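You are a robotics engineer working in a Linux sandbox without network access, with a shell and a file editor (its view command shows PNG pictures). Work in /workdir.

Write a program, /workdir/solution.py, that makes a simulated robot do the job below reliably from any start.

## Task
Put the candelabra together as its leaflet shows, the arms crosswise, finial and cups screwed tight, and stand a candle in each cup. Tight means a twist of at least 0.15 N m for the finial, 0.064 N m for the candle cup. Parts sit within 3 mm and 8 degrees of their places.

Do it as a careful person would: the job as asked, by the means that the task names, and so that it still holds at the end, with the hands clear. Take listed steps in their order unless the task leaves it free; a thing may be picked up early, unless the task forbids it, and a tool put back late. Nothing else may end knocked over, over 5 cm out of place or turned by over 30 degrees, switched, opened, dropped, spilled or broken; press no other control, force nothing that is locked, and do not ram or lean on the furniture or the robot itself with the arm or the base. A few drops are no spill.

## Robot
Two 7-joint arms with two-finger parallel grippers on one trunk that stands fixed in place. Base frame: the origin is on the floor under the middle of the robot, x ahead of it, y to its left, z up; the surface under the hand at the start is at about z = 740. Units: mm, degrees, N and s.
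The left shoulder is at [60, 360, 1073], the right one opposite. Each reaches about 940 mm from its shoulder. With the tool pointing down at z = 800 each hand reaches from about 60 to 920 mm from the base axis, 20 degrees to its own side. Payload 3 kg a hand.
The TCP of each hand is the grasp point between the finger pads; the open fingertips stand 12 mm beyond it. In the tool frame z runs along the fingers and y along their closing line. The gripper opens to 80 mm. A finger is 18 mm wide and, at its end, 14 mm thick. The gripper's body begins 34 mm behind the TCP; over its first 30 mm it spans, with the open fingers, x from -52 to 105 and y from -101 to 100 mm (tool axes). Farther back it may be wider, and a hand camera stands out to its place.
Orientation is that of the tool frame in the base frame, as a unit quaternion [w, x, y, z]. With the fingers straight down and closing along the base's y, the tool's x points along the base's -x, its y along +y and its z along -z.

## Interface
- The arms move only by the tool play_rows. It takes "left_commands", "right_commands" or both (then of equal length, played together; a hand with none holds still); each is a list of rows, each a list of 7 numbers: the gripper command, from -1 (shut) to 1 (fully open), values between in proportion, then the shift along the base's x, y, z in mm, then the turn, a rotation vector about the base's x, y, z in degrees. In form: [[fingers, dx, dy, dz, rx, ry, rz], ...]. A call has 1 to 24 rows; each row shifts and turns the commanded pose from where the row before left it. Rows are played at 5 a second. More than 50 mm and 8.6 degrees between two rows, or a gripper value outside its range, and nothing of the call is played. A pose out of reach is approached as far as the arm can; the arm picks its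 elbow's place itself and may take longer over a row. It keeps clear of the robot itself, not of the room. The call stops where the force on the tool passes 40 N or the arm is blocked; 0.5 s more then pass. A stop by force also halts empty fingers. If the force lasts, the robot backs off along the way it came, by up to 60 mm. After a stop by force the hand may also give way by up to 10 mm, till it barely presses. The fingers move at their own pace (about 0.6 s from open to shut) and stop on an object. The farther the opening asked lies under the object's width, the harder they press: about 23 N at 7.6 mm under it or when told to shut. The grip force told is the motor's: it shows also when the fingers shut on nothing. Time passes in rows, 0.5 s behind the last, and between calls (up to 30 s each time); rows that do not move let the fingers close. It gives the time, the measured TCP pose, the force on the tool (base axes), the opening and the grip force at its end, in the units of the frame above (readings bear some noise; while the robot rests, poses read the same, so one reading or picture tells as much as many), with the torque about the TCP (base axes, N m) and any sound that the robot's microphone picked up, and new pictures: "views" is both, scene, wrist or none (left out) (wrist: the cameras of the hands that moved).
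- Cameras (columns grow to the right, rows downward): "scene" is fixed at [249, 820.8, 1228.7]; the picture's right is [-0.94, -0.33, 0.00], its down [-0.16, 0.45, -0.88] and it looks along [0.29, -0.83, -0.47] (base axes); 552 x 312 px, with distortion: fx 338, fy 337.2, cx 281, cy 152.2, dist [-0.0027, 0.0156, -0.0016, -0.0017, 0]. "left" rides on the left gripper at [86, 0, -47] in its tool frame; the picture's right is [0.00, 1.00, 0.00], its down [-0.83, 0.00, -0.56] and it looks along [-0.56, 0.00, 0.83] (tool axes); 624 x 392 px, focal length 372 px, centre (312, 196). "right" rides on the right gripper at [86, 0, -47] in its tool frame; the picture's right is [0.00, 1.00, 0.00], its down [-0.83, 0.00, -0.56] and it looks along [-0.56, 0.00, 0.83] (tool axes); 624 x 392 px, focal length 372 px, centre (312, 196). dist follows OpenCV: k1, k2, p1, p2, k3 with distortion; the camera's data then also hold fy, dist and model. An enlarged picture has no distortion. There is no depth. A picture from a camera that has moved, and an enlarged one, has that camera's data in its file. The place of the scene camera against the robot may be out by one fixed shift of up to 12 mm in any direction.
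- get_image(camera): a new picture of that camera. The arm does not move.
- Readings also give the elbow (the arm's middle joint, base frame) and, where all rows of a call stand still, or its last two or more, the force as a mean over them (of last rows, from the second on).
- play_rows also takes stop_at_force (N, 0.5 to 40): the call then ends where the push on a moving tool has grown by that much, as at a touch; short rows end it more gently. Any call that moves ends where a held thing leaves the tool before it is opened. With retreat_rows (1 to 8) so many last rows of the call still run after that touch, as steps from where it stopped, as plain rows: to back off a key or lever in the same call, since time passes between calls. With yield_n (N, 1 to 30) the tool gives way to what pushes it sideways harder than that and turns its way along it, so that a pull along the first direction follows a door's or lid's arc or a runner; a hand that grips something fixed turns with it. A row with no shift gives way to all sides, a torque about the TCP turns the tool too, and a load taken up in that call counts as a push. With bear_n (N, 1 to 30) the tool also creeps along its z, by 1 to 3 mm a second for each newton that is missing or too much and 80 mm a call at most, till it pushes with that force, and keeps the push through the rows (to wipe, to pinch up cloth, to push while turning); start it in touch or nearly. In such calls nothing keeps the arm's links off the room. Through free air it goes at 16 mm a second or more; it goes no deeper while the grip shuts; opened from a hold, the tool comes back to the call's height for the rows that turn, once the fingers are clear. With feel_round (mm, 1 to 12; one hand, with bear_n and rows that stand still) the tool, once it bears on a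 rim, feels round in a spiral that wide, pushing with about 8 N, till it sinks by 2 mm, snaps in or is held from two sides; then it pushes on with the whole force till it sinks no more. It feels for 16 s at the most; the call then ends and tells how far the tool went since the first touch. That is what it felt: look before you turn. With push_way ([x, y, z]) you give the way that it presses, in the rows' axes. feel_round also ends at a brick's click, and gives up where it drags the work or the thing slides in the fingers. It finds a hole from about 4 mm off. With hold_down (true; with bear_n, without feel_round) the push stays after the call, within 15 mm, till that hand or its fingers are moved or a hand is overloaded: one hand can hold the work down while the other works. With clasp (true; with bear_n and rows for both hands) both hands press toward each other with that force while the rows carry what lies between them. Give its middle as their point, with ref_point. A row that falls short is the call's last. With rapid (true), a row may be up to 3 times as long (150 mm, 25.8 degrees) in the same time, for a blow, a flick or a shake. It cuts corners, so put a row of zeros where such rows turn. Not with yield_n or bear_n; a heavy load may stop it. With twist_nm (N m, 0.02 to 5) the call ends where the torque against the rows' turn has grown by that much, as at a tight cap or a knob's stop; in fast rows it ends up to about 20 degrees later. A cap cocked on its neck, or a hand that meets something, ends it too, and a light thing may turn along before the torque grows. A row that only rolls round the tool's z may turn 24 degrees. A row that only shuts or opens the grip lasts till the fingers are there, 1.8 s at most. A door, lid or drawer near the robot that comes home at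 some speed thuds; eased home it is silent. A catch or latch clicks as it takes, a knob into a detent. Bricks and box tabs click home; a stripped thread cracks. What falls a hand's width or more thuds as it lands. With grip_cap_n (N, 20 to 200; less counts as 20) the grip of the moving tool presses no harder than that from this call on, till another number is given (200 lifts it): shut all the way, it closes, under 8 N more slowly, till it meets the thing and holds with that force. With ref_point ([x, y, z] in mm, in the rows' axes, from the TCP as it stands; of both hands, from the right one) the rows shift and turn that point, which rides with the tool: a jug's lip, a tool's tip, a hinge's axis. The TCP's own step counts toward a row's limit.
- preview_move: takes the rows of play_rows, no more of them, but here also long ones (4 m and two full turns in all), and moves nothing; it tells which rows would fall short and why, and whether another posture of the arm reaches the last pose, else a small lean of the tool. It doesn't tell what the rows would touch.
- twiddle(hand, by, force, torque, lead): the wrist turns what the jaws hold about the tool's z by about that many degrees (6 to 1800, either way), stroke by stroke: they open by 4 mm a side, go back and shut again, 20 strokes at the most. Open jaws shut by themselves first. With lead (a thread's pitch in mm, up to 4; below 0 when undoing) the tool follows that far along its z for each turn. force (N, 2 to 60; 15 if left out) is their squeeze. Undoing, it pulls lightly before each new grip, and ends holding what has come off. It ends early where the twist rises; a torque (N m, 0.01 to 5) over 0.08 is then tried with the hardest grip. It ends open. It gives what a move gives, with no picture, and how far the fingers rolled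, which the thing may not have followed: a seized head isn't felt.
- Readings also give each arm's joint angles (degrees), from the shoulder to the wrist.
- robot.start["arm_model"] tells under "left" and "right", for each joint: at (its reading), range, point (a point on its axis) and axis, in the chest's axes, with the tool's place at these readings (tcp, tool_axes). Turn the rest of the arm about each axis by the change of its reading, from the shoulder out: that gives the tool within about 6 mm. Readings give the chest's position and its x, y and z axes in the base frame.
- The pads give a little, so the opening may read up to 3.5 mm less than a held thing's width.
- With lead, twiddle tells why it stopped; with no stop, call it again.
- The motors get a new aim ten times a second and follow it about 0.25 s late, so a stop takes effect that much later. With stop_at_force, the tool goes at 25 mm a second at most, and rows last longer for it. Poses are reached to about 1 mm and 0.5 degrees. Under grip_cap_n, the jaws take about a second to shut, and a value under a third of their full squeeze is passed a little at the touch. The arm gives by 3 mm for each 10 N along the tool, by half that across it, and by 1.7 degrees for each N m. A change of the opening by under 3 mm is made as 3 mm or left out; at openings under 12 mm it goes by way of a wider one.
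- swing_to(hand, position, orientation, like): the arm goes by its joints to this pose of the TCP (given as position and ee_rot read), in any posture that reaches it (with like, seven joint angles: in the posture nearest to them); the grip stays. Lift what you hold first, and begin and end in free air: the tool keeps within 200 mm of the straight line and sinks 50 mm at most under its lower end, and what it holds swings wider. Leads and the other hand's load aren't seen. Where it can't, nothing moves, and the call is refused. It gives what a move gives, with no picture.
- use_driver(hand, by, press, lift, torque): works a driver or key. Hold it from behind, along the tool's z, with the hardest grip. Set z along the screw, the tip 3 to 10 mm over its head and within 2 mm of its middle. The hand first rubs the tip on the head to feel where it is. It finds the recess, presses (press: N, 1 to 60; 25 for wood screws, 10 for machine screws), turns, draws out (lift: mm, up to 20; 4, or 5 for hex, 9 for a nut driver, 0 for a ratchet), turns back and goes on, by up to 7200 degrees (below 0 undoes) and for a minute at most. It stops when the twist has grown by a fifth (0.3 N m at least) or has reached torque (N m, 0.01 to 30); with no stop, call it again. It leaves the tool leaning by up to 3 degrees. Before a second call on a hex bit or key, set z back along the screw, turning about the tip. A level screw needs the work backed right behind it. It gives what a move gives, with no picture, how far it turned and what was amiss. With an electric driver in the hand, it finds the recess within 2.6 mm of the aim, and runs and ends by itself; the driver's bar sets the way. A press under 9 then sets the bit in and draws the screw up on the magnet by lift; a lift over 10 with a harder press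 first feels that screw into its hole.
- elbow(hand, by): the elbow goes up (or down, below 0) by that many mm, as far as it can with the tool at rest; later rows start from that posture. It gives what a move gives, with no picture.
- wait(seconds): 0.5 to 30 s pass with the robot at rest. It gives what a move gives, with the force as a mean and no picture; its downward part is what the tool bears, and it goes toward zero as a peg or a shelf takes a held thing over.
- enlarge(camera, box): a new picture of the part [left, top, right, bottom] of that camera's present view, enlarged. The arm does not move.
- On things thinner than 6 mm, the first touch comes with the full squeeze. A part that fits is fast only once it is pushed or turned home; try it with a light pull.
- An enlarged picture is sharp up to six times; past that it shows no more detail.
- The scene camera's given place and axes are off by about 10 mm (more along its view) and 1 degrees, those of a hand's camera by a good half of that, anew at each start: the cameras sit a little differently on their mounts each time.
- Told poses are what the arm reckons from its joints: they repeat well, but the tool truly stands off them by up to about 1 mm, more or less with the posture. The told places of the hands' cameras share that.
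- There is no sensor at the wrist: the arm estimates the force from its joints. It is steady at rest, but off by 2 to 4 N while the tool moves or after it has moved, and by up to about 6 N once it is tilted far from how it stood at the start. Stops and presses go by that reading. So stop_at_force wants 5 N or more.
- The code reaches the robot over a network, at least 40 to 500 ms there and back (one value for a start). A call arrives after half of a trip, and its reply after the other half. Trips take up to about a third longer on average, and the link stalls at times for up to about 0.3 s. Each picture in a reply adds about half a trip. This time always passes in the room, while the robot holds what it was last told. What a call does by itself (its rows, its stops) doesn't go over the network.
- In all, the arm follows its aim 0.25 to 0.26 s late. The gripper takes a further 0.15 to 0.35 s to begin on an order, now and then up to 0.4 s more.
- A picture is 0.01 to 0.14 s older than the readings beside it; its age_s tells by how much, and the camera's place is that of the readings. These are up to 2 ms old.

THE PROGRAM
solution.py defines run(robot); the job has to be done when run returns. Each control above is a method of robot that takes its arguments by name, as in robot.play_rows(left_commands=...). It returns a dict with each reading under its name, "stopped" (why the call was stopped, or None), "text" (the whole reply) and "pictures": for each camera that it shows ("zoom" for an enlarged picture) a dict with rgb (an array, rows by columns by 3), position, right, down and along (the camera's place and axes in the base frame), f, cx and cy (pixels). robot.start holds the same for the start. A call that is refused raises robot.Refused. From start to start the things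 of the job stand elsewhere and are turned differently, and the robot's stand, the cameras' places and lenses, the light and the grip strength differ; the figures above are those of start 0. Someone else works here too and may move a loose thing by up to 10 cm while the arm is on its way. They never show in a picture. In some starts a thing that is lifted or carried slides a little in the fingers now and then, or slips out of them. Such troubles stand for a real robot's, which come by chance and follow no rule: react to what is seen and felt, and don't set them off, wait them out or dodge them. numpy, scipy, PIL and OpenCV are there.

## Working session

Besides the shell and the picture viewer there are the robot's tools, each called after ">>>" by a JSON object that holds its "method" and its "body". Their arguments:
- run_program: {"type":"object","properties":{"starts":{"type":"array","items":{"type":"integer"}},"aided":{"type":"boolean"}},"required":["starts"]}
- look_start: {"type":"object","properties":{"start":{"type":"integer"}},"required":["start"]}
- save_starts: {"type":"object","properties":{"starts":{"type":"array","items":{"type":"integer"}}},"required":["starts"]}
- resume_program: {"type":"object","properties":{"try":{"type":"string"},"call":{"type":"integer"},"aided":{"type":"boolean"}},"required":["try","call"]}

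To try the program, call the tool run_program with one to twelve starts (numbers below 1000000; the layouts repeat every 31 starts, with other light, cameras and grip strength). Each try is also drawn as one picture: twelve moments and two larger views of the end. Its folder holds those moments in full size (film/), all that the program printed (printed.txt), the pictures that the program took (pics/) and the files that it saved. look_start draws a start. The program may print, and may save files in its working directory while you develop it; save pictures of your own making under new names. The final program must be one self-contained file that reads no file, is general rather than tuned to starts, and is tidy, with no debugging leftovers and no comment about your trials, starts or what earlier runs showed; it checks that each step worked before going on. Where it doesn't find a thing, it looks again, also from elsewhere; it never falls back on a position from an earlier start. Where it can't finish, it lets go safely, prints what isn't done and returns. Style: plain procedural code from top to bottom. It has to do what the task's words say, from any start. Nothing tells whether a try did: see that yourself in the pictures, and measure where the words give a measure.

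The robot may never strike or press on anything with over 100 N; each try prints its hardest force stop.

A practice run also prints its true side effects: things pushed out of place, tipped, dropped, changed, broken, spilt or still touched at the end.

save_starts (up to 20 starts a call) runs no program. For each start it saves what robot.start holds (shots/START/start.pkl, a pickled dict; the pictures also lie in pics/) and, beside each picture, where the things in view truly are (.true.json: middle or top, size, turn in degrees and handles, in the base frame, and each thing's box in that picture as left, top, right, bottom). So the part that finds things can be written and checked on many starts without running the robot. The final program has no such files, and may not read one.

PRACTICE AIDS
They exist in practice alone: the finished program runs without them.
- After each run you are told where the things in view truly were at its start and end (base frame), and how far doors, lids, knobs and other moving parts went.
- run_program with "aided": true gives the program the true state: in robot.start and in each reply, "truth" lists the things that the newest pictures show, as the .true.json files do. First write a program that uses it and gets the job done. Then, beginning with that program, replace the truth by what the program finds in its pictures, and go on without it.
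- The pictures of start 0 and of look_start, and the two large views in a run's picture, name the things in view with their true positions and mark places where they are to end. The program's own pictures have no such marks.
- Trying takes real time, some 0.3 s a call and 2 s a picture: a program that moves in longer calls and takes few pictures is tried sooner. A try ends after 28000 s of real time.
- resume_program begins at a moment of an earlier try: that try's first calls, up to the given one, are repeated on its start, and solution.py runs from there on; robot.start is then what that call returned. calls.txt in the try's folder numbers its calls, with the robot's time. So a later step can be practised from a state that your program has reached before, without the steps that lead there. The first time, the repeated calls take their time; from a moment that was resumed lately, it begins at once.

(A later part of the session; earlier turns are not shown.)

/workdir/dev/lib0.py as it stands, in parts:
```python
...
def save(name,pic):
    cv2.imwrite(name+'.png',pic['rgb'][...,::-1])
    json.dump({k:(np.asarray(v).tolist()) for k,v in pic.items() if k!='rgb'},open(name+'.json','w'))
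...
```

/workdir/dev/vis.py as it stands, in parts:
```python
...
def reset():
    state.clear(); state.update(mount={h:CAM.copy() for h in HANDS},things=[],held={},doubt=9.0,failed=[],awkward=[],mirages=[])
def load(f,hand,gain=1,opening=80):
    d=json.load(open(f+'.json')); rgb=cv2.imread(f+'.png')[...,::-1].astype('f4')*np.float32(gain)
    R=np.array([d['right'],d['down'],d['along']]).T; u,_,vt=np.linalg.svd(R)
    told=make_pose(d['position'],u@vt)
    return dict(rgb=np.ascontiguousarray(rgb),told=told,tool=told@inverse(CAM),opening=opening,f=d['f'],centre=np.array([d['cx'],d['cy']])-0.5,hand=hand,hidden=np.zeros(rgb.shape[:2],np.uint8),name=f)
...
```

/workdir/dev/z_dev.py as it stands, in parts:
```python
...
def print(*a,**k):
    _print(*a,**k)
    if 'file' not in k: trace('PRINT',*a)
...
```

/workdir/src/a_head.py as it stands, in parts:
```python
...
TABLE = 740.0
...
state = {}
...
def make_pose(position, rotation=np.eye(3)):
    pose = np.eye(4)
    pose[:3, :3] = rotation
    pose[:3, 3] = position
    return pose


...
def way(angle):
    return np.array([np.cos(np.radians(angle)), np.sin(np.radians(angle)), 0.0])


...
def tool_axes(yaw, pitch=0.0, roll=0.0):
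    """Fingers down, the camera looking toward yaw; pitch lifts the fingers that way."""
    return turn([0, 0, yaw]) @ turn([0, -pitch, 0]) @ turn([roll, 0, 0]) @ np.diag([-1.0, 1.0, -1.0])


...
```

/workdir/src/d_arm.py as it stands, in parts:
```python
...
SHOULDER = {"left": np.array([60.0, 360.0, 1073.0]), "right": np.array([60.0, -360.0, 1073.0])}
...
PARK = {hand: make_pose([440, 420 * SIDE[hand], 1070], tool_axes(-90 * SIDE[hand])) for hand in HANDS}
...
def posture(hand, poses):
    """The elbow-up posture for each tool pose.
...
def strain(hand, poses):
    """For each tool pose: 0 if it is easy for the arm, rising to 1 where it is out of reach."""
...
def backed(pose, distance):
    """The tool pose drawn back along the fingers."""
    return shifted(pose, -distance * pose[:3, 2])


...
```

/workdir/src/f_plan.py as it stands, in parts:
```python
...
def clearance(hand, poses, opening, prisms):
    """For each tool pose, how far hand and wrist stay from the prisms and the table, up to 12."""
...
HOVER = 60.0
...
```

>>> {"method": "run_program", "body": {"starts": [143,144,145,147,148,149,150,151,152,153,155,156]}}

```text
start 143: the program ran to its end; ended at 1756 s after 851 calls; force stops 0; side effects: none; picture: runs/043_start143/film.png
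truly, at the start (base frame, mm): candelabra foot middle [675.0, -42.0, 813.0], turned -91.0 degrees; bell cover middle [501.0, 63.0, 758.0], turned 116.0 degrees; long arm middle [788.0, 299.0, 752.0], turned -96.0 degrees; black bead middle [808.0, -53.0, 758.0], turned -156.0 degrees; short arm middle [687.0, 128.0, 751.0], turned -96.0 degrees; collar middle [582.0, 214.0, 746.0], turned 5.0 degrees; votive candle middle [664.0, -211.0, 763.0], turned 103.0 degrees; votive candle middle [775.0, -179.0, 763.0], turned 148.0 degrees; votive candle middle [550.0, -289.0, 763.0], turned -27.0 degrees; votive candle middle [743.0, -335.0, 763.0], turned -140.0 degrees; finial middle [612.0, 385.0, 753.0], turned -142.0 degrees; candle cup middle [595.0, -179.0, 759.0], turned 164.0 degrees; candle cup middle [513.0, -30.0, 759.0], turned -35.0 degrees; candle cup middle [634.0, -291.0, 759.0], turned 62.0 degrees; candle cup middle [809.0, 70.0, 759.0], turned 80.0 degrees
truly, at the end (base frame, mm): candelabra foot middle [490.0, -59.0, 812.0], turned -92.0 degrees; bell cover middle [490.0, -58.0, 778.0], turned 100.0 degrees; long arm middle [490.0, -58.0, 808.0], turned 178.0 degrees; black bead middle [491.0, -58.0, 828.0], turned -136.0 degrees; short arm middle [490.0, -59.0, 857.0], turned -92.0 degrees; collar middle [491.0, -58.0, 866.0], turned -7.0 degrees; votive candle middle [591.0, -62.0, 850.0], turned -170.0 degrees; votive candle middle [492.0, 6.0, 899.0], turned 96.0 degrees; votive candle middle [389.0, -55.0, 850.0], turned 151.0 degrees; votive candle middle [488.0, -123.0, 899.0], turned -2.0 degrees; finial middle [490.0, -59.0, 896.0], turned -95.0 degrees; candle cup middle [590.0, -61.0, 830.0], turned -107.0 degrees; candle cup middle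 [390.0, -55.0, 830.0], turned 53.0 degrees; candle cup middle [493.0, 5.0, 879.0], turned -76.0 degrees; candle cup middle [488.0, -123.0, 879.0], turned 149.0 degrees
setback: the collar is not where it was seen
the candelabra is complete

start 144: the program ran to its end; ended at 1878 s after 831 calls; force stops 0; side effects: none; picture: runs/043_start144/film.png
truly, at the start (base frame, mm): candelabra foot middle [720.0, -70.0, 813.0], turned -109.0 degrees; bell cover middle [903.0, 253.0, 758.0], turned 38.0 degrees; long arm middle [741.0, 304.0, 752.0], turned 89.0 degrees; black bead middle [808.0, 81.0, 758.0], turned 35.0 degrees; short arm middle [659.0, 133.0, 751.0], turned -90.0 degrees; collar middle [739.0, 66.0, 746.0], turned 106.0 degrees; votive candle middle [805.0, -526.0, 763.0], turned 163.0 degrees; votive candle middle [472.0, -353.0, 763.0], turned 84.0 degrees; votive candle middle [626.0, -356.0, 763.0], turned 135.0 degrees; votive candle middle [425.0, -203.0, 763.0], turned 22.0 degrees; finial middle [487.0, 77.0, 753.0], turned 133.0 degrees; candle cup middle [735.0, -374.0, 759.0], turned -171.0 degrees; candle cup middle [523.0, -156.0, 759.0], turned -12.0 degrees; candle cup middle [808.0, -332.0, 759.0], turned 47.0 degrees; candle cup middle [508.0, -79.0, 759.0], turned 69.0 degrees; candelabra leaflet middle [955.0, -27.0, 873.0], turned -90.0 degrees
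truly, at the end (base frame, mm): candelabra foot middle [611.0, -30.0, 812.0], turned -92.0 degrees; bell cover middle [611.0, -30.0, 778.0], turned -11.0 degrees; long arm middle [611.0, -30.0, 808.0], turned -2.0 degrees; black bead middle [610.0, -30.0, 828.0], turned 93.0 degrees; short arm middle [610.0, -31.0, 857.0], turned -92.0 degrees; collar middle [611.0, -31.0, 866.0], turned 94.0 degrees; votive candle middle [608.0, -95.0, 899.0], turned -20.0 degrees; votive candle middle [612.0, 34.0, 899.0], turned 21.0 degrees; votive candle middle [510.0, -25.0, 850.0], turned -48.0 degrees; votive candle middle [711.0, -34.0, 850.0], turned 99.0 degrees; finial middle [611.0, -30.0, 896.0], turned 33.0 degrees; candle cup middle [608.0, -94.0, 879.0], turned 178.0 degrees; candle cup middle [711.0, -34.0, 830.0], turned 73.0 degrees; candle cup middle [613.0, 33.0, 879.0], turned -17.0 degrees; candle cup middle [511.0, -26.0, 830.0], turned -113.0 degrees
the candelabra is complete

start 145: the program ran to its end; ended at 1780 s after 881 calls; force stops 0; side effects: none; picture: runs/043_start145/film.png
truly, at the start (base frame, mm): candelabra foot middle [691.0, -200.0, 813.0], turned 160.0 degrees; bell cover middle [668.0, 1.0, 758.0], turned 68.0 degrees; long arm middle [712.0, 206.0, 752.0], turned -91.0 degrees; black bead middle [809.0, 211.0, 758.0], turned 157.0 degrees; short arm middle [564.0, 94.0, 751.0], turned 103.0 degrees; collar middle [448.0, -37.0, 746.0], turned 141.0 degrees; votive candle middle [874.0, -298.0, 763.0], turned 178.0 degrees; votive candle middle [579.0, -419.0, 763.0], turned -149.0 degrees; votive candle middle [408.0, -289.0, 763.0], turned -63.0 degrees; votive candle middle [577.0, -593.0, 763.0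], turned -10.0 degrees; finial middle [554.0, 289.0, 753.0], turned -159.0 degrees; candle cup middle [470.0, -593.0, 759.0], turned -152.0 degrees; candle cup middle [491.0, -497.0, 759.0], turned -15.0 degrees; candle cup middle [654.0, -371.0, 759.0], turned -49.0 degrees; candle cup middle [497.0, -249.0, 759.0], turned -168.0 degrees; candelabra leaflet middle [895.0, -46.0, 873.0], turned -87.0 degrees
truly, at the end (base frame, mm): candelabra foot middle [581.0, -92.0, 812.0], turned 178.0 degrees; bell cover middle [580.0, -92.0, 778.0], turned 64.0 degrees; long arm middle [581.0, -92.0, 808.0], turned 178.0 degrees; black bead middle [581.0, -93.0, 828.0], turned 125.0 degrees; short arm middle [581.0, -92.0, 857.0], turned 88.0 degrees; collar middle [581.0, -91.0, 866.0], turned 141.0 degrees; votive candle middle [584.0, -28.0, 899.0], turned 46.0 degrees; votive candle middle [480.0, -88.0, 850.0], turned 29.0 degrees; votive candle middle [681.0, -96.0, 850.0], turned 15.0 degrees; votive candle middle [578.0, -157.0, 899.0], turned 18.0 degrees; finial middle [581.0, -92.0, 896.0], turned -126.0 degrees; candle cup middle [578.0, -156.0, 879.0], turned -129.0 degrees; candle cup middle [584.0, -28.0, 879.0], turned -77.0 degrees; candle cup middle [481.0, -88.0, 830.0], turned 133.0 degrees; candle cup middle [681.0, -95.0, 830.0], turned -62.0 degrees
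setback: the cup slipped out of the fingers
the candelabra is complete

start 147: the program ran to its end; ended at 2098 s after 943 calls; force stops 0; side effects: none; picture: runs/043_start147/film.png
truly, at the start (base frame, mm): candelabra foot middle [651.0, -61.0, 813.0], turned 78.0 degrees; bell cover middle [429.0, 41.0, 758.0], turned 14.0 degrees; long arm middle [782.0, 202.0, 752.0], turned -77.0 degrees; black bead middle [397.0, 179.0, 758.0], turned 139.0 degrees; short arm middle [663.0, 190.0, 751.0], turned 68.0 degrees; collar middle [468.0, 232.0, 746.0], turned -101.0 degrees; votive candle middle [801.0, -115.0, 763.0], turned -89.0 degrees; votive candle middle [659.0, -371.0, 763.0], turned 60.0 degrees; votive candle middle [485.0, -165.0, 763.0], turned -143.0 degrees; votive candle middle [736.0, -295.0, 763.0], turned -8.0 degrees; finial middle [825.0, 411.0, 753.0], turned -82.0 degrees; candle cup middle [768.0, -229.0, 759.0], turned -163.0 degrees; candle cup middle [908.0, -417.0, 759.0], turned 77.0 degrees; candle cup middle [791.0, -44.0, 759.0], turned 145.0 degrees; candle cup middle [658.0, -217.0, 759.0], turned 160.0 degrees
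truly, at the end (base frame, mm): candelabra foot middle [610.0, 29.0, 812.0], turned 86.0 degrees; bell cover middle [609.0, 29.0, 778.0], turned 13.0 degrees; long arm middle [610.0, 29.0, 808.0], turned -4.0 degrees; black bead middle [610.0, 28.0, 828.0], turned 135.0 degrees; short arm middle [609.0, 29.0, 857.0], turned -94.0 degrees; collar middle [609.0, 28.0, 866.0], turned -102.0 degrees; votive candle middle [509.0, 36.0, 850.0], turned -123.0 degrees; votive candle middle [604.0, -36.0, 899.0], turned -164.0 degrees; votive candle middle [710.0, 22.0, 850.0], turned -57.0 degrees; votive candle middle [613.0, 93.0, 899.0], turned -159.0 degrees; finial middle [610.0, 29.0, 896.0], turned -110.0 degrees; candle cup middle [614.0, 92.0, 879.0], turned 129.0 degrees; candle cup middle [605.0, -35.0, 879.0], turned -10.0 degrees; candle cup middle [709.0, 22.0, 830.0], turned -177.0 degrees; candle cup middle [510.0, 36.0, 830.0], turned -22.0 degrees
setback: the post is not where it was seen
setback: the finial does not go on
setback: the candle slipped out of the fingers
the candelabra is complete

start 148: the program ran to its end; ended at 2144 s after 1691 calls; force stops 0; side effects: none; picture: runs/043_start148/film.png
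truly, at the start (base frame, mm): candelabra foot middle [479.0, -177.0, 813.0], turned -95.0 degrees; bell cover middle [466.0, 50.0, 758.0], turned -12.0 degrees; long arm middle [826.0, 220.0, 752.0], turned -91.0 degrees; black bead middle [831.0, -35.0, 758.0], turned -20.0 degrees; short arm middle [730.0, 194.0, 751.0], turned 66.0 degrees; collar middle [763.0, 355.0, 746.0], turned -44.0 degrees; votive candle middle [784.0, -321.0, 763.0], turned 52.0 degrees; votive candle middle [731.0, -143.0, 763.0], turned 105.0 degrees; votive candle middle [711.0, -219.0, 763.0], turned 4.0 degrees; votive candle middle [788.0, -529.0, 763.0], turned 107.0 degrees; finial middle [701.0, -37.0, 753.0], turned -16.0 degrees; candle cup middle [620.0, 75.0, 759.0], turned 113.0 degrees; candle cup middle [540.0, -44.0, 759.0], turned -87.0 degrees; candle cup middle [805.0, -392.0, 759.0], turned -37.0 degrees; candle cup middle [611.0, -227.0, 759.0], turned 58.0 degrees
truly, at the end (base frame, mm): candelabra foot middle [488.0, -118.0, 813.0], turned -90.0 degrees; bell cover middle [489.0, -118.0, 778.0], turned 3.0 degrees; long arm middle [488.0, -118.0, 808.0], turned 180.0 degrees; black bead middle [831.0, -35.0, 758.0], turned -20.0 degrees; short arm middle [730.0, 194.0, 751.0], turned 66.0 degrees; collar middle [763.0, 355.0, 746.0], turned -44.0 degrees; votive candle middle [784.0, -321.0, 763.0], turned 52.0 degrees; votive candle middle [731.0, -143.0, 763.0], turned 105.0 degrees; votive candle middle [711.0, -219.0, 763.0], turned 4.0 degrees; votive candle middle [788.0, -529.0, 763.0], turned 107.0 degrees; finial middle [701.0, -37.0, 753.0], turned -16.0 degrees; candle cup middle [620.0, 75.0, 759.0], turned 113.0 degrees; candle cup middle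 [540.0, 101.0, 759.0], turned -87.0 degrees; candle cup middle [805.0, -392.0, 759.0], turned -37.0 degrees; candle cup middle [611.0, -227.0, 759.0], turned 58.0 degrees
setback: the long arm does not go on
setback: the long arm is not found
setback: the long arm is not found
setback: the long arm is not found
setback: the long arm is not found
setback: the long arm is not found
setback: the long arm is not found
setback: the long arm is not found
setback: the long arm is not found
setback: the long arm is not found
not finished, as the long arm is not found; not in place: 1 x long arm, 1 x bead, 1 x short arm, 1 x collar, 1 x finial, 4 x cup, 4 x candle

start 149: the program ran to its end; ended at 1945 s after 828 calls; force stops 0; side effects: none; picture: runs/043_start149/film.png
truly, at the start (base frame, mm): candelabra foot middle [664.0, -85.0, 813.0], turned -104.0 degrees; bell cover middle [580.0, 149.0, 758.0], turned -89.0 degrees; long arm middle [878.0, 366.0, 752.0], turned -100.0 degrees; black bead middle [704.0, 55.0, 758.0], turned -130.0 degrees; short arm middle [730.0, 184.0, 751.0], turned -89.0 degrees; collar middle [499.0, 131.0, 746.0], turned 129.0 degrees; votive candle middle [888.0, -300.0, 763.0], turned -75.0 degrees; votive candle middle [786.0, -146.0, 763.0], turned 152.0 degrees; votive candle middle [446.0, -351.0, 763.0], turned -9.0 degrees; votive candle middle [837.0, -391.0, 763.0], turned -31.0 degrees; finial middle [441.0, 186.0, 753.0], turned 10.0 degrees; candle cup middle [661.0, -268.0, 759.0], turned 173.0 degrees; candle cup middle [751.0, -292.0, 759.0], turned -36.0 degrees; candle cup middle [481.0, -244.0, 759.0], turned 132.0 degrees; candle cup middle [494.0, -121.0, 759.0], turned -82.0 degrees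; candelabra leaflet middle [927.0, -17.0, 873.0], turned -89.0 degrees
truly, at the end (base frame, mm): candelabra foot middle [579.0, -90.0, 812.0], turned -92.0 degrees; bell cover middle [578.0, -91.0, 778.0], turned -88.0 degrees; long arm middle [579.0, -90.0, 808.0], turned -2.0 degrees; black bead middle [579.0, -89.0, 828.0], turned -132.0 degrees; short arm middle [578.0, -90.0, 857.0], turned -93.0 degrees; collar middle [579.0, -91.0, 866.0], turned 124.0 degrees; votive candle middle [576.0, -154.0, 899.0], turned -29.0 degrees; votive candle middle [680.0, -94.0, 850.0], turned -50.0 degrees; votive candle middle [478.0, -85.0, 850.0], turned 169.0 degrees; votive candle middle [581.0, -25.0, 899.0], turned -93.0 degrees; finial middle [579.0, -90.0, 896.0], turned -109.0 degrees; candle cup middle [479.0, -85.0, 830.0], turned -11.0 degrees; candle cup middle [576.0, -153.0, 879.0], turned -52.0 degrees; candle cup middle [678.0, -94.0, 830.0], turned -138.0 degrees; candle cup middle [581.0, -26.0, 879.0], turned -146.0 degrees
setback: the long arm slipped out of the fingers
the candelabra is complete

start 150: the program ran to its end; ended at 3657 s after 1966 calls; force stops 0; side effects: none; picture: runs/043_start150/film.png
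truly, at the start (base frame, mm): candelabra foot middle [725.0, -40.0, 813.0], turned -90.0 degrees; bell cover middle [607.0, 321.0, 758.0], turned -30.0 degrees; long arm middle [743.0, 220.0, 752.0], turned 178.0 degrees; black bead middle [431.0, 103.0, 758.0], turned -135.0 degrees; short arm middle [730.0, 143.0, 751.0], turned 173.0 degrees; collar middle [560.0, 171.0, 746.0], turned 50.0 degrees; votive candle middle [802.0, -271.0, 763.0], turned -131.0 degrees; votive candle middle [567.0, -282.0, 763.0], turned 59.0 degrees; votive candle middle [956.0, -322.0, 763.0], turned 158.0 degrees; votive candle middle [595.0, -47.0, 763.0], turned -112.0 degrees; finial middle [792.0, 355.0, 753.0], turned -127.0 degrees; candle cup middle [730.0, -316.0, 759.0], turned 49.0 degrees; candle cup middle [775.0, -166.0, 759.0], turned -168.0 degrees; candle cup middle [551.0, -116.0, 759.0], turned 99.0 degrees; candle cup middle [840.0, 27.0, 759.0], turned 159.0 degrees
truly, at the end (base frame, mm): candelabra foot middle [610.0, -31.0, 812.0], turned -92.0 degrees; bell cover middle [610.0, -31.0, 778.0], turned -20.0 degrees; long arm middle [610.0, -30.0, 808.0], turned 178.0 degrees; black bead middle [611.0, -30.0, 828.0], turned -138.0 degrees; short arm middle [610.0, -31.0, 857.0], turned 88.0 degrees; collar middle [609.0, -31.0, 866.0], turned 49.0 degrees; votive candle middle [612.0, 34.0, 899.0], turned 166.0 degrees; votive candle middle [509.0, -27.0, 850.0], turned -122.0 degrees; votive candle middle [711.0, -33.0, 850.0], turned -25.0 degrees; finial middle [610.0, -31.0, 896.0], turned -69.0 degrees; candle cup middle [612.0, 33.0, 879.0], turned -13.0 degrees; candle cup middle [510.0, -27.0, 830.0], turned 18.0 degrees; candle cup middle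 [710.0, -34.0, 830.0], turned -173.0 degrees; candle cup middle [607.0, -95.0, 879.0], turned -107.0 degrees
setback: the collar slipped out of the fingers
setback: the fingers missed the candle
setback: there is no way to take the candle
setback: there is no way to take the candle
setback: there is no way to take the candle
setback: there is no way to take the candle
setback: there is no way to take the candle
setback: there is no way to take the candle
setback: there is no way to take the candle
setback: there is no way to take the candle
setback: there is no way to take the candle
not finished, as there is no way to take the candle; not in place: 1 x candle

start 151: the program ran to its end; ended at 1844 s after 858 calls; force stops 0; side effects: none; picture: runs/043_start151/film.png
truly, at the start (base frame, mm): candelabra foot middle [757.0, -26.0, 813.0], turned 101.0 degrees; bell cover middle [579.0, 75.0, 758.0], turned -63.0 degrees; long arm middle [388.0, 67.0, 752.0], turned 88.0 degrees; black bead middle [693.0, 212.0, 758.0], turned 91.0 degrees; short arm middle [611.0, -85.0, 751.0], turned 97.0 degrees; collar middle [619.0, 313.0, 746.0], turned -10.0 degrees; votive candle middle [623.0, -254.0, 763.0], turned 47.0 degrees; votive candle middle [655.0, -357.0, 763.0], turned 34.0 degrees; votive candle middle [737.0, -338.0, 763.0], turned -59.0 degrees; votive candle middle [566.0, -465.0, 763.0], turned 28.0 degrees; finial middle [676.0, 114.0, 753.0], turned 0.0 degrees; candle cup middle [759.0, -189.0, 759.0], turned -99.0 degrees; candle cup middle [501.0, -93.0, 759.0], turned -56.0 degrees; candle cup middle [684.0, -160.0, 759.0], turned 97.0 degrees; candle cup middle [881.0, -399.0, 759.0], turned -14.0 degrees
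truly, at the end (base frame, mm): candelabra foot middle [609.0, -31.0, 812.0], turned 86.0 degrees; bell cover middle [609.0, -31.0, 778.0], turned -70.0 degrees; long arm middle [609.0, -31.0, 808.0], turned -4.0 degrees; black bead middle [608.0, -31.0, 828.0], turned 86.0 degrees; short arm middle [609.0, -31.0, 857.0], turned 86.0 degrees; collar middle [609.0, -31.0, 866.0], turned -14.0 degrees; votive candle middle [708.0, -39.0, 850.0], turned 148.0 degrees; votive candle middle [508.0, -24.0, 850.0], turned -150.0 degrees; votive candle middle [613.0, 34.0, 899.0], turned -114.0 degrees; votive candle middle [604.0, -96.0, 899.0], turned 165.0 degrees; finial middle [609.0, -31.0, 896.0], turned -69.0 degrees; candle cup middle [509.0, -24.0, 830.0], turned 81.0 degrees; candle cup middle [613.0, 33.0, 879.0], turned -127.0 degrees; candle cup middle [709.0, -38.0, 830.0], turned 167.0 degrees; candle cup middle [604.0, -95.0, 879.0], turned -99.0 degrees
setback: the finial slipped out of the fingers
setback: the candle slipped out of the fingers
setback: the candle is not where it was seen
the candelabra is complete

start 152: the program ran to its end; ended at 2172 s after 915 calls; force stops 0; side effects: none; picture: runs/043_start152/film.png
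truly, at the start (base frame, mm): candelabra foot middle [627.0, -112.0, 813.0], turned 167.0 degrees; bell cover middle [707.0, 258.0, 758.0], turned 125.0 degrees; long arm middle [821.0, 358.0, 752.0], turned 107.0 degrees; black bead middle [498.0, 338.0, 758.0], turned 24.0 degrees; short arm middle [576.0, 160.0, 751.0], turned 179.0 degrees; collar middle [718.0, 35.0, 746.0], turned -141.0 degrees; votive candle middle [793.0, -98.0, 763.0], turned 103.0 degrees; votive candle middle [581.0, -278.0, 763.0], turned -17.0 degrees; votive candle middle [509.0, -199.0, 763.0], turned 129.0 degrees; votive candle middle [498.0, -403.0, 763.0], turned -48.0 degrees; finial middle [402.0, 138.0, 753.0], turned 55.0 degrees; candle cup middle [701.0, -277.0, 759.0], turned -21.0 degrees; candle cup middle [910.0, -344.0, 759.0], turned -89.0 degrees; candle cup middle [615.0, -397.0, 759.0], turned 120.0 degrees; candle cup middle [780.0, -245.0, 759.0], turned 97.0 degrees
truly, at the end (base frame, mm): candelabra foot middle [542.0, -98.0, 812.0], turned 162.0 degrees; bell cover middle [542.0, -98.0, 778.0], turned 120.0 degrees; long arm middle [542.0, -98.0, 808.0], turned 161.0 degrees; black bead middle [542.0, -98.0, 828.0], turned 25.0 degrees; short arm middle [542.0, -98.0, 857.0], turned 72.0 degrees; collar middle [541.0, -98.0, 866.0], turned -149.0 degrees; votive candle middle [562.0, -36.0, 899.0], turned 65.0 degrees; votive candle middle [448.0, -64.0, 850.0], turned 164.0 degrees; votive candle middle [637.0, -132.0, 850.0], turned -130.0 degrees; votive candle middle [522.0, -160.0, 899.0], turned 83.0 degrees; finial middle [542.0, -98.0, 896.0], turned -140.0 degrees; candle cup middle [636.0, -131.0, 830.0], turned 53.0 degrees; candle cup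 middle [522.0, -159.0, 879.0], turned -42.0 degrees; candle cup middle [562.0, -37.0, 879.0], turned 67.0 degrees; candle cup middle [448.0, -65.0, 830.0], turned -94.0 degrees
setback: the post is not where it was seen
setback: the foot is not where it was
setback: the finial slipped out of the fingers
setback: the finial slipped out of the fingers
the candelabra is complete

start 153: the program ran to its end; ended at 2120 s after 929 calls; force stops 0; side effects: none; picture: runs/043_start153/film.png
truly, at the start (base frame, mm): candelabra foot middle [728.0, -185.0, 813.0], turned -35.0 degrees; bell cover middle [687.0, -4.0, 758.0], turned 83.0 degrees; long arm middle [795.0, 292.0, 752.0], turned -93.0 degrees; black bead middle [470.0, 47.0, 758.0], turned 153.0 degrees; short arm middle [601.0, 305.0, 751.0], turned 2.0 degrees; collar middle [598.0, 403.0, 746.0], turned -55.0 degrees; votive candle middle [804.0, -337.0, 763.0], turned 71.0 degrees; votive candle middle [586.0, -171.0, 763.0], turned 178.0 degrees; votive candle middle [690.0, -379.0, 763.0], turned 29.0 degrees; votive candle middle [584.0, -262.0, 763.0], turned 0.0 degrees; finial middle [744.0, 75.0, 753.0], turned -142.0 degrees; candle cup middle [555.0, 125.0, 759.0], turned -14.0 degrees; candle cup middle [601.0, -77.0, 759.0], turned 179.0 degrees; candle cup middle [477.0, -280.0, 759.0], turned -65.0 degrees; candle cup middle [759.0, -11.0, 759.0], turned -165.0 degrees
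truly, at the end (base frame, mm): candelabra foot middle [483.0, -62.0, 812.0], turned -9.0 degrees; bell cover middle [482.0, -63.0, 778.0], turned 74.0 degrees; long arm middle [483.0, -62.0, 808.0], turned 173.0 degrees; black bead middle [483.0, -62.0, 828.0], turned 153.0 degrees; short arm middle [484.0, -63.0, 857.0], turned 80.0 degrees; collar middle [484.0, -63.0, 866.0], turned -70.0 degrees; votive candle middle [472.0, -126.0, 899.0], turned -159.0 degrees; votive candle middle [583.0, -75.0, 850.0], turned 39.0 degrees; votive candle middle [493.0, 1.0, 899.0], turned -10.0 degrees; votive candle middle [384.0, -49.0, 850.0], turned -98.0 degrees; finial middle [483.0, -62.0, 896.0], turned 13.0 degrees; candle cup middle [582.0, -75.0, 830.0], turned -121.0 degrees; candle cup middle [473.0, -126.0, 879.0], turned -18.0 degrees; candle cup middle [384.0, -49.0, 830.0], turned -171.0 degrees; candle cup middle [494.0, 1.0, 879.0], turned 125.0 degrees
setback: the bell cover is not where it was seen
setback: the cup slipped out of the fingers
the candelabra is complete

start 155: the program ran to its end; ended at 1721 s after 855 calls; force stops 0; side effects: none; picture: runs/043_start155/film.png
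truly, at the start (base frame, mm): candelabra foot middle [473.0, -125.0, 813.0], turned 38.0 degrees; bell cover middle [663.0, 113.0, 758.0], turned -69.0 degrees; long arm middle [793.0, 25.0, 752.0], turned -80.0 degrees; black bead middle [414.0, 169.0, 758.0], turned -18.0 degrees; short arm middle [490.0, 376.0, 751.0], turned -131.0 degrees; collar middle [911.0, 216.0, 746.0], turned -116.0 degrees; votive candle middle [700.0, -264.0, 763.0], turned -98.0 degrees; votive candle middle [646.0, -329.0, 763.0], turned 46.0 degrees; votive candle middle [707.0, -431.0, 763.0], turned 80.0 degrees; votive candle middle [642.0, -516.0, 763.0], turned 11.0 degrees; finial middle [629.0, 307.0, 753.0], turned 16.0 degrees; candle cup middle [600.0, 27.0, 759.0], turned -20.0 degrees; candle cup middle [568.0, -259.0, 759.0], turned -1.0 degrees; candle cup middle [425.0, -412.0, 759.0], turned -144.0 degrees; candle cup middle [767.0, -146.0, 759.0], turned -3.0 degrees
truly, at the end (base frame, mm): candelabra foot middle [474.0, -124.0, 812.0], turned 37.0 degrees; bell cover middle [474.0, -124.0, 778.0], turned -71.0 degrees; long arm middle [474.0, -124.0, 808.0], turned -140.0 degrees; black bead middle [474.0, -124.0, 828.0], turned -17.0 degrees; short arm middle [474.0, -124.0, 857.0], turned -50.0 degrees; collar middle [474.0, -124.0, 866.0], turned 154.0 degrees; votive candle middle [551.0, -59.0, 850.0], turned -28.0 degrees; votive candle middle [397.0, -189.0, 850.0], turned -104.0 degrees; votive candle middle [432.0, -75.0, 899.0], turned -9.0 degrees; votive candle middle [516.0, -174.0, 899.0], turned -129.0 degrees; finial middle [474.0, -124.0, 896.0], turned -141.0 degrees; candle cup middle [398.0, -189.0, 830.0], turned -176.0 degrees;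 candle cup middle [550.0, -59.0, 830.0], turned 128.0 degrees; candle cup middle [432.0, -75.0, 879.0], turned 115.0 degrees; candle cup middle [515.0, -173.0, 879.0], turned -14.0 degrees
setback: the finial has moved
the candelabra is complete

start 156: the program ran to its end; ended at 1793 s after 838 calls; force stops 0; side effects: none; picture: runs/043_start156/film.png
truly, at the start (base frame, mm): candelabra foot middle [585.0, -59.0, 813.0], turned -85.0 degrees; bell cover middle [415.0, 210.0, 758.0], turned -14.0 degrees; long arm middle [770.0, 230.0, 752.0], turned -90.0 degrees; black bead middle [749.0, 428.0, 758.0], turned 143.0 degrees; short arm middle [632.0, 177.0, 751.0], turned 1.0 degrees; collar middle [724.0, -72.0, 746.0], turned -10.0 degrees; votive candle middle [765.0, -362.0, 763.0], turned 138.0 degrees; votive candle middle [717.0, -479.0, 763.0], turned -37.0 degrees; votive candle middle [628.0, -264.0, 763.0], turned -25.0 degrees; votive candle middle [783.0, -497.0, 763.0], turned 104.0 degrees; finial middle [624.0, 268.0, 753.0], turned -56.0 degrees; candle cup middle [609.0, -379.0, 759.0], turned 122.0 degrees; candle cup middle [645.0, -196.0, 759.0], turned 77.0 degrees; candle cup middle [791.0, -216.0, 759.0], turned 38.0 degrees; candle cup middle [733.0, -137.0, 759.0], turned -128.0 degrees; candelabra leaflet middle [913.0, 63.0, 873.0], turned -92.0 degrees
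truly, at the end (base frame, mm): candelabra foot middle [520.0, -61.0, 812.0], turned -94.0 degrees; bell cover middle [520.0, -60.0, 778.0], turned -23.0 degrees; long arm middle [520.0, -61.0, 808.0], turned 176.0 degrees; black bead middle [520.0, -61.0, 828.0], turned 141.0 degrees; short arm middle [520.0, -61.0, 857.0], turned -94.0 degrees; collar middle [521.0, -61.0, 866.0], turned -18.0 degrees; votive candle middle [420.0, -54.0, 850.0], turned -46.0 degrees; votive candle middle [524.0, 3.0, 899.0], turned -91.0 degrees; votive candle middle [621.0, -69.0, 850.0], turned 60.0 degrees; votive candle middle [516.0, -126.0, 899.0], turned -100.0 degrees; finial middle [520.0, -61.0, 896.0], turned -60.0 degrees; candle cup middle [516.0, -125.0, 879.0], turned 108.0 degrees; candle cup middle [620.0, -68.0, 830.0], turned 157.0 degrees; candle cup middle [525.0, 3.0, 879.0], turned -24.0 degrees; candle cup middle [421.0, -54.0, 830.0], turned 60.0 degrees
the candelabra is complete
```

View /workdir/runs/043_start150/film.png

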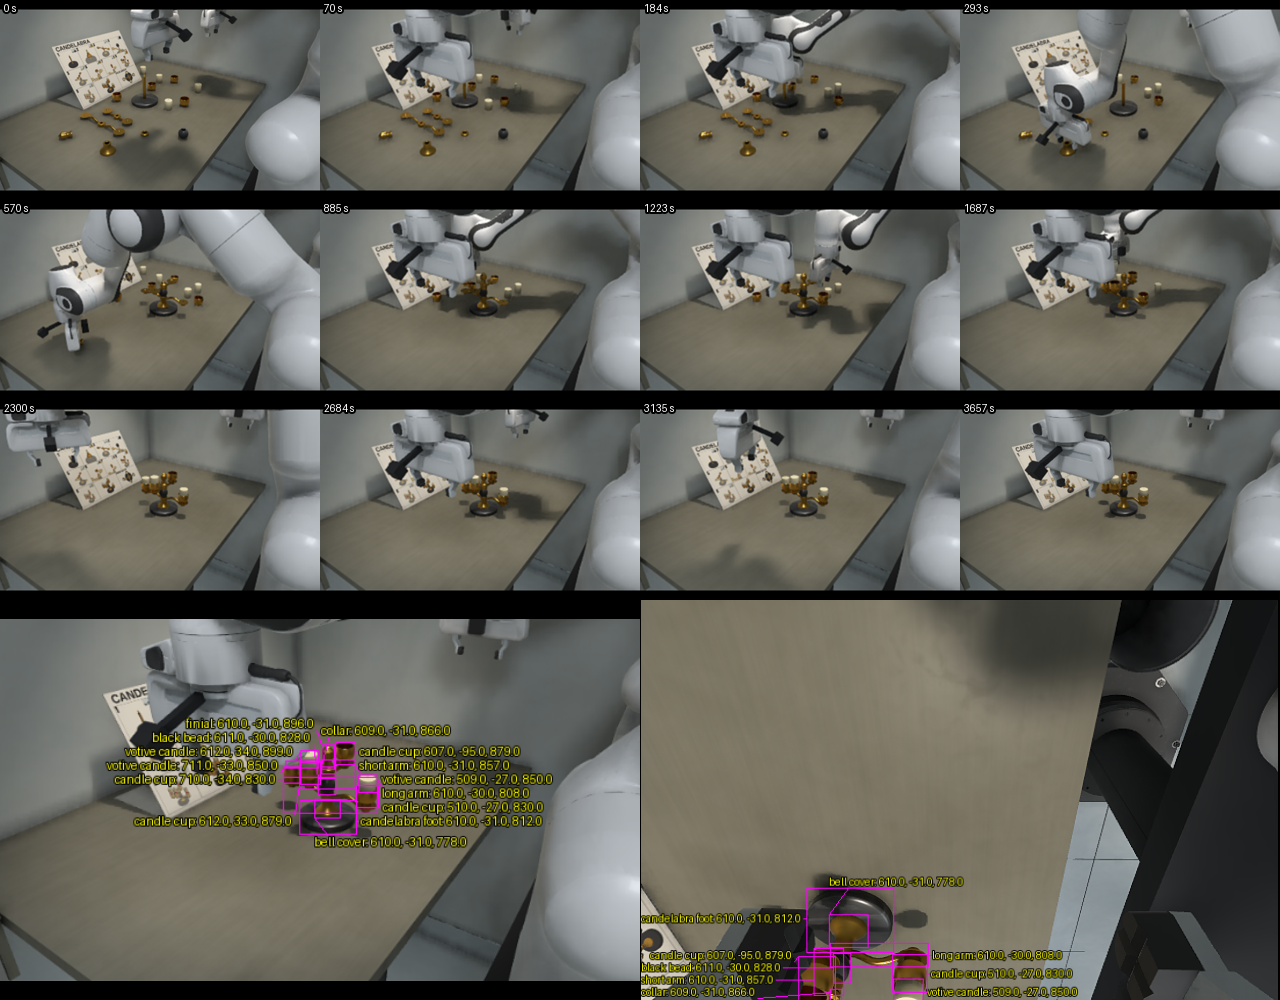

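```bash
cd /workdir; ls runs/043_start148/pics | grep png | tr '\n' ' ' | cut -c1-1000; echo; awk '{print $1,$2,$4}' runs/043_start148/calls.txt | sed -n '150,520p' | grep -v "play_rows\|wait" | tr '\n' ';' | cut -c1-1300
```

```text
000_left.png 000_right.png 000_scene.png 010_left.png 014_left.png 019_left.png 024_left.png 031_left.png 039_left.png 045_right.png 049_right.png 054_right.png 059_right.png 066_right.png 074_right.png 083_right.png 096_right.png 1006_right.png 1013_right.png 1021_left.png 1025_left.png 1031_left.png 1035_left.png 1041_left.png 1052_right.png 1056_right.png 1062_right.png 1067_right.png 106_right.png 1072_right.png 1081_left.png 1084_left.png 1088_left.png 1093_left.png 1098_left.png 1102_left.png 1109_left.png 1116_left.png 1123_right.png 1127_right.png 1132_right.png 1136_right.png 1143_right.png 1151_right.png 1159_left.png 1163_left.png 1169_left.png 116_right.png 1173_left.png 1178_left.png 1188_right.png 1192_right.png 1198_right.png 1203_right.png 1209_right.png 1218_left.png 1221_left.png 1226_left.png 1229_left.png 1233_left.png 1237_left.png 1244_left.png 1251_left.png 1258_right.png 1262_right.png 1268_right.png 1272_right.png 1279_right.png 1286_right.png 1294_left.png 129

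150 212.8 get_image;151 214.0 swing_to;153 217.6 swing_to;155 218.7 get_image;156 220.2 swing_to;158 223.5 swing_to;160 224.6 get_image;169 237.6 get_image;172 240.5 get_image;180 251.0 get_image;196 272.1 get_image;198 275.6 swing_to;202 282.2 get_image;210 295.0 swing_to;212 297.7 swing_to;214 300.2 swing_to;216 301.3 get_image;219 304.3 get_image;228 317.9 get_image;259 351.9 get_image;291 385.8 get_image;323 419.4 get_image;354 452.2 get_image;386 486.0 get_image;416 518.8 get_image;448 553.5 get_image;473 584.8 swing_to;476 590.6 swing_to;479 593.9 get_image;482 597.6 get_image;484 601.4 swing_to;488 608.3 swing_to;490 609.4 get_image;493 612.7 get_image;495 616.3 swing_to;497 617.4 get_image;501 622.5 get_image;503 625.9 swing_to;506 630.6 swing_to;508 631.7 get_image;511 637.1 swing_to;513 640.1 swing_to;515 641.2 get_image;517 643.9 swing_to;520 649.5 swing_to;
```

```bash
cd /workdir && cat > dev/pm.py <<'E'
import sys,glob,re,json
from PIL import Image,ImageDraw
d=f'/workdir/runs/{sys.argv[1]}/pics/';lo,hi=int(sys.argv[2]),int(sys.argv[3]);step=int(sys.argv[4]) if len(sys.argv)>4 else 1
F=sorted((int(f.split('/')[-1].split('_')[0]),f) for f in glob.glob(d+'*.png'));F=[x for x in F if lo<=x[0]<=hi][::step][:16]
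W,H=312,196;im=Image.new('RGB',(4*W,H*((len(F)+3)//4)))
for i,(n,f) in enumerate(F):
    p=Image.open(f).resize((W,H));j=json.load(open(f[:-3]+'json'));ImageDraw.Draw(p).text((3,3),f"{n} {f.split('_')[-1][0]} {[round(v) for v in j['position']]}",'cyan');im.paste(p,(W*(i%4),H*(i//4)))
im.save(sys.argv[5] if len(sys.argv)>5 else '/workdir/v.png');print([n for n,_ in F])
E
python3 dev/pm.py 043_start148 225 560 1 /workdir/v2.png; ls runs/043_start150/pics | grep png | sort -n | awk -F_ '$1>850 && $1<1200' | tr '\n' ' ' | sed 's/.png//g'; awk '$2>1650 && $2<2150 && $4=="get_image"{printf "%s:%d ",$1,$2}' runs/043_start150/calls.txt
```

```text
[228, 235, 250, 253, 263, 296, 329, 363, 395, 429, 460, 493, 526, 529, 537, 540]
860_right 865_right 869_right 882_right 885_right 892_left 896_left 901_left 905_left 912_left 919_left 926_right 929_right 933_right 937_right 944_right 951_right 959_left 963_left 968_left 971_left 975_left 979_left 986_left 993_left 1000_right 1004_right 1009_right 1013_right 1020_right 1028_right 1036_left 1040_left 1046_left 1050_left 1055_left 1065_right 1069_right 1075_right 1080_right 1085_right 1094_left 1098_left 1103_left 1106_left 1110_left 1114_left 1121_left 1128_left 1135_right 1139_right 1144_right 1148_right 1155_right 1162_right 1170_left 1175_left 1181_left 1185_left 1190_left 697:1652 707:1670 719:1689 722:1693 734:1714 737:1719 751:1743 754:1747 766:1767 770:1774 780:1792 783:1795 795:1816 800:1827 804:1832 817:1855 820:1860 826:1870 830:1876 835:1883 839:1889 846:1899 853:1910 860:1921 863:1925 867:1931 871:1937 878:1947 885:1958 892:1971 896:1977 901:1985 904:1989 908:1994 912:2000 919:2011 926:2022 933:2033 937:2038 942:2045 946:2051 953:2062 960:2073 968:2087 972:2092 978:2100 982:2105 987:2114 997:2130 1001:2135 1007:2143 1012:2149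 
```

View /workdir/v2.png

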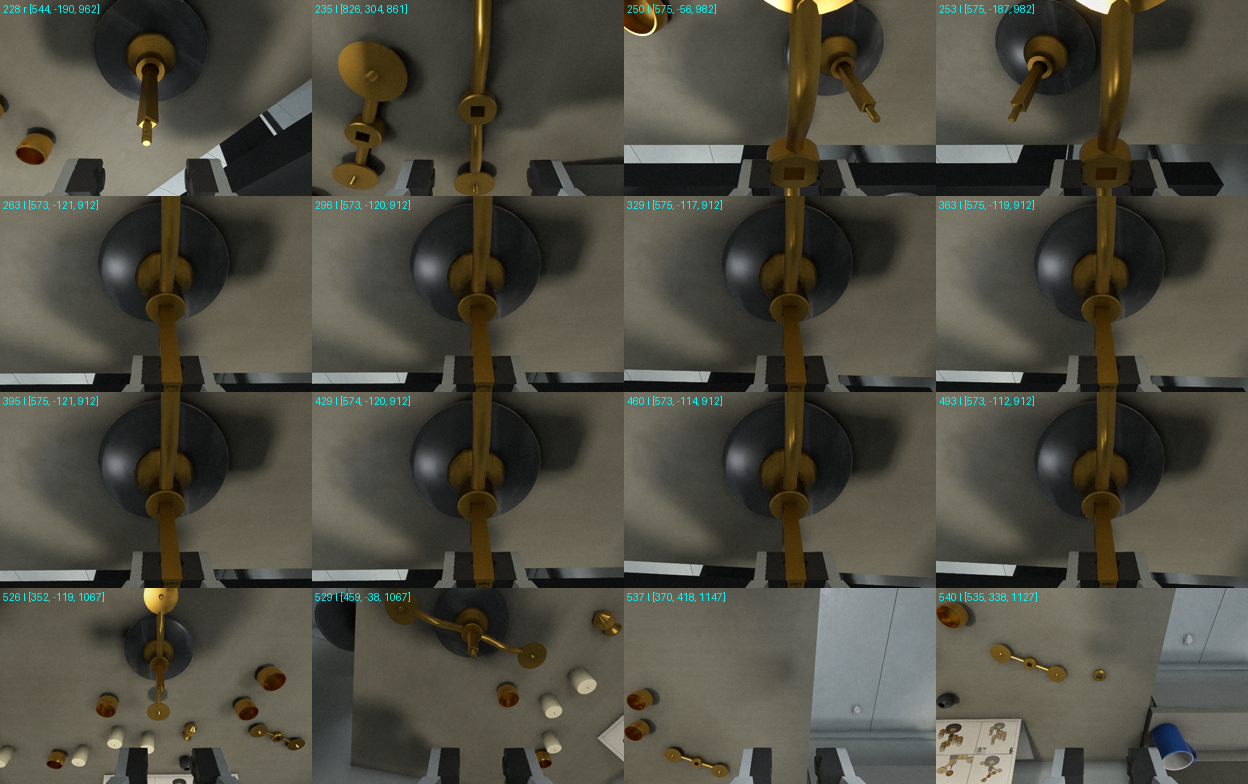

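```bash
cd /workdir && python3 dev/pm.py 043_start150 800 896 1 /workdir/v2.png
```

```text
[801, 815, 818, 830, 834, 845, 848, 860, 865, 869, 882, 885, 892, 896]
```

View /workdir/v2.png

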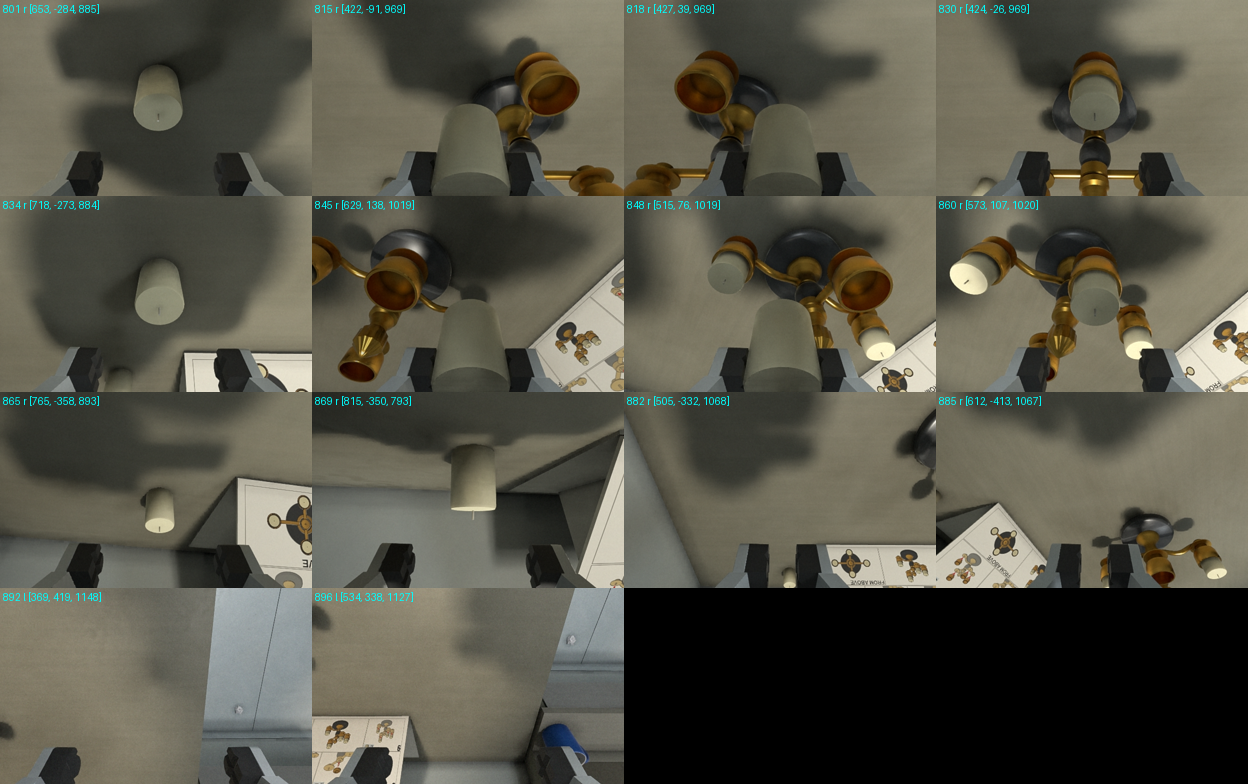

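```bash
cd /workdir && R=$(ls -d runs/03[678]_start119); grep -v reply $R/log.txt | grep -A7 "shift candle" | cut -c1-170 | tail -12; ls $R | grep cp_ | sort -t_ -k2 -n | tail -3; sed -n 1,14p dev/t17.py | cut -c1-200; sed -n 858,874p runs/043_start150/calls.txt | tr '\n' ';'; cat runs/043_start150/pics/869_right.json | cut -c1-400
```

```text
#97 t151 set down candle -2.50
#99 t153 shift post right <724.7,-39.7,740.0 y8.7 t0.0> <610.0,-30.0,740.0 y-0.0 t0.0>
#102 t157    fit post 0.00 none None
--
#852 t1751 shift candle right <958.0,-322.5,740.0 y0.0 t0.0> <720.0,-300.0,740.0 y90.0 t0.0>
#855 t1758 elbow 8.30 0.00 0.20
#860 t1765 elbow 12.20 7.30 3.07
#862 t1766    fit candle 0.67 none None
#862 t1766    fit candle 0.66 [2.3, 1.4, 0.0] <960.3,-321.1,740.0 y0.0 t0.0>
#867 t1775 width candle right 34.00 31.80 [10.0, 45.0, 0.1]
#870 t1780 elbow -19.30 -9.30 0.60
#871 t1781 elbow -9.30 0.20 0.37
cp_725.pkl
cp_753.pkl
cp_913.pkl
# coverage map: python3 t17.py kind...
from t7 import *
def one(kind,x,y,yaw):
    reset();state['table']=dict(right=-600,left=540,front=252)
    site=make_pose([520,-30,740])
    post=dict(kind='post',pose=site,fixed=True)
    t=dict(kind=kind,pose=resting(kind,(x,y),yaw,90*(kind=='finial')),fixed=False)
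    state['things']=[dict(kind='leaflet',pose=make_pose([861,-41,740]),fixed=True),post,dict(kind='foot',pose=site,fixed=True,on=post),t]
    state['aim']=dict(PARK)
    c,r=footprint(kind,t['pose'])
    if not all(on_table(q,r-5) for q in c): return ' '
    if tilt(t['pose'])<20 and good_grasps(t,(0,)): return '.'
    if plan_shift(t,site,False): return 's'
    if plan_drag(t): return 'd'
858 1920.0 s swing_to;859 1921.3 s wait;860 1921.5 s get_image;861 1924.0 s play_rows;862 1925.3 s wait;863 1925.5 s get_image;864 1928.3 s play_rows;865 1929.7 s swing_to;866 1930.9 s wait;867 1931.2 s get_image;868 1933.5 s play_rows;869 1935.6 s play_rows;870 1936.9 s wait;871 1937.1 s get_image;872 1939.9 s play_rows;873 1941.0 s swing_to;874 1943.6 s play_rows;{"position": [815.4, -350.0, 793.2], "right": [-0.1733, 0.9849, 0.0009], "down": [0.1856, 0.0318, 0.9821], "along": [0.9673, 0.1703, -0.1883], "f": 371.8, "cx": 312.0, "cy": 196.0, "age_s": 0.041}
```

```bash
cd /workdir && sed -n 1,12p dev/t7.py | cut -c1-170; cat > dev/t21.py <<'E'
from t7 import *
reset();state['table']=dict(right=-600,left=540,front=252);state['things']=[];state['aim']=dict(PARK)
hand='right';none=np.zeros((0,7))
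for hd in (2.4,):
  for pitch in (30,38,45,47,-38,-45,-52,-60,-66,-72):
    best=[]
    for h in (31,37):
        b=(0,)
        for dy in range(-40,41,10):
            yaw=hd+dy+180*(pitch<0)
            rs=np.arange(820,960,1.0)
            P=np.array([make_pose([*(SHOULDER[hand]+r*way(hd))[:2],TABLE+h],tool_axes(yaw,pitch)) for r in rs])
            ok=np.flatnonzero((strain(hand,P)<=1)&(strain(hand,np.array([backed(p,HOVER) for p in P]))<=1))
            if len(ok) and rs[ok[-1]]>b[0]:
                p=P[ok[-1]];a=posture(hand,P[ok[-1]+1:ok[-1]+2] if ok[-1]+1<len(P) else p[None])
                b=(rs[ok[-1]],dy,'clr %.0f'%clearance(hand,[p],60,none)[0],'reach %.0f last %.0f down %.2f side %.2f'%(a['reach'][0],a['last'][0],a['down'][0],a['sideways'][0]))
        best.append(b)
    print(pitch,*best)
print(np.hypot(956-60,360-322))
E
cd dev && python3 t21.py
```

```text
from vis import *
import pickle
R=pickle.load(open('rooms.pkl','rb'))
def scene(s):
    reset();tb,e,L=R[s]
    state['table']=dict(right=-650 if tb['right']<-625 else -600,left=490 if tb['right']<-625 else 540,front=min(tb['front'],300) if s<12 else 300)
    if L: p=make_pose([L[0]['centre'][0]-94,L[0]['centre'][1],740],turn(UP*(L[0]['yaw']+90)))
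    elif e: p=e[0]
    else: p=make_pose([900,-40,740])
    state['things']=[dict(kind='leaflet',pose=p,fixed=True)]
    for u in truth(s):
        k=u['kind']
30 (np.float64(875.0), 0, 'clr 12', 'reach 716 last -45 down 0.49 side 0.00') (np.float64(876.0), 0, 'clr 12', 'reach 716 last -45 down 0.49 side 0.00')
38 (np.float64(885.0), 0, 'clr 12', 'reach 716 last -45 down 0.33 side 0.00') (np.float64(887.0), 0, 'clr 12', 'reach 716 last -45 down 0.34 side 0.00')
45 (np.float64(890.0), 0, 'clr 1', 'reach 716 last -45 down 0.18 side 0.00') (np.float64(892.0), 0, 'clr 7', 'reach 716 last -45 down 0.19 side 0.00')
47 (np.float64(890.0), 0, 'clr -2', 'reach 716 last -45 down 0.13 side 0.00') (np.float64(892.0), 0, 'clr 4', 'reach 716 last -45 down 0.14 side 0.00')
-38 (np.float64(885.0), 0, 'clr 12', 'reach 716 last 135 down 0.33 side 0.00') (np.float64(887.0), 0, 'clr 12', 'reach 716 last 135 down 0.34 side 0.00')
-45 (np.float64(890.0), 0, 'clr 12', 'reach 716 last 135 down 0.18 side 0.00') (np.float64(892.0), 0, 'clr 12', 'reach 716 last 135 down 0.19 side 0.00')
-52 (np.float64(889.0), 0, 'clr 12', 'reach 716 last 135 down 0.01 side 0.00') (np.float64(892.0), 0, 'clr 12', 'reach 716 last 135 down 0.03 side 0.00')
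-60 (0,) (0,)
-66 (0,) (0,)
-72 (0,) (0,)
896.8054415535178
```

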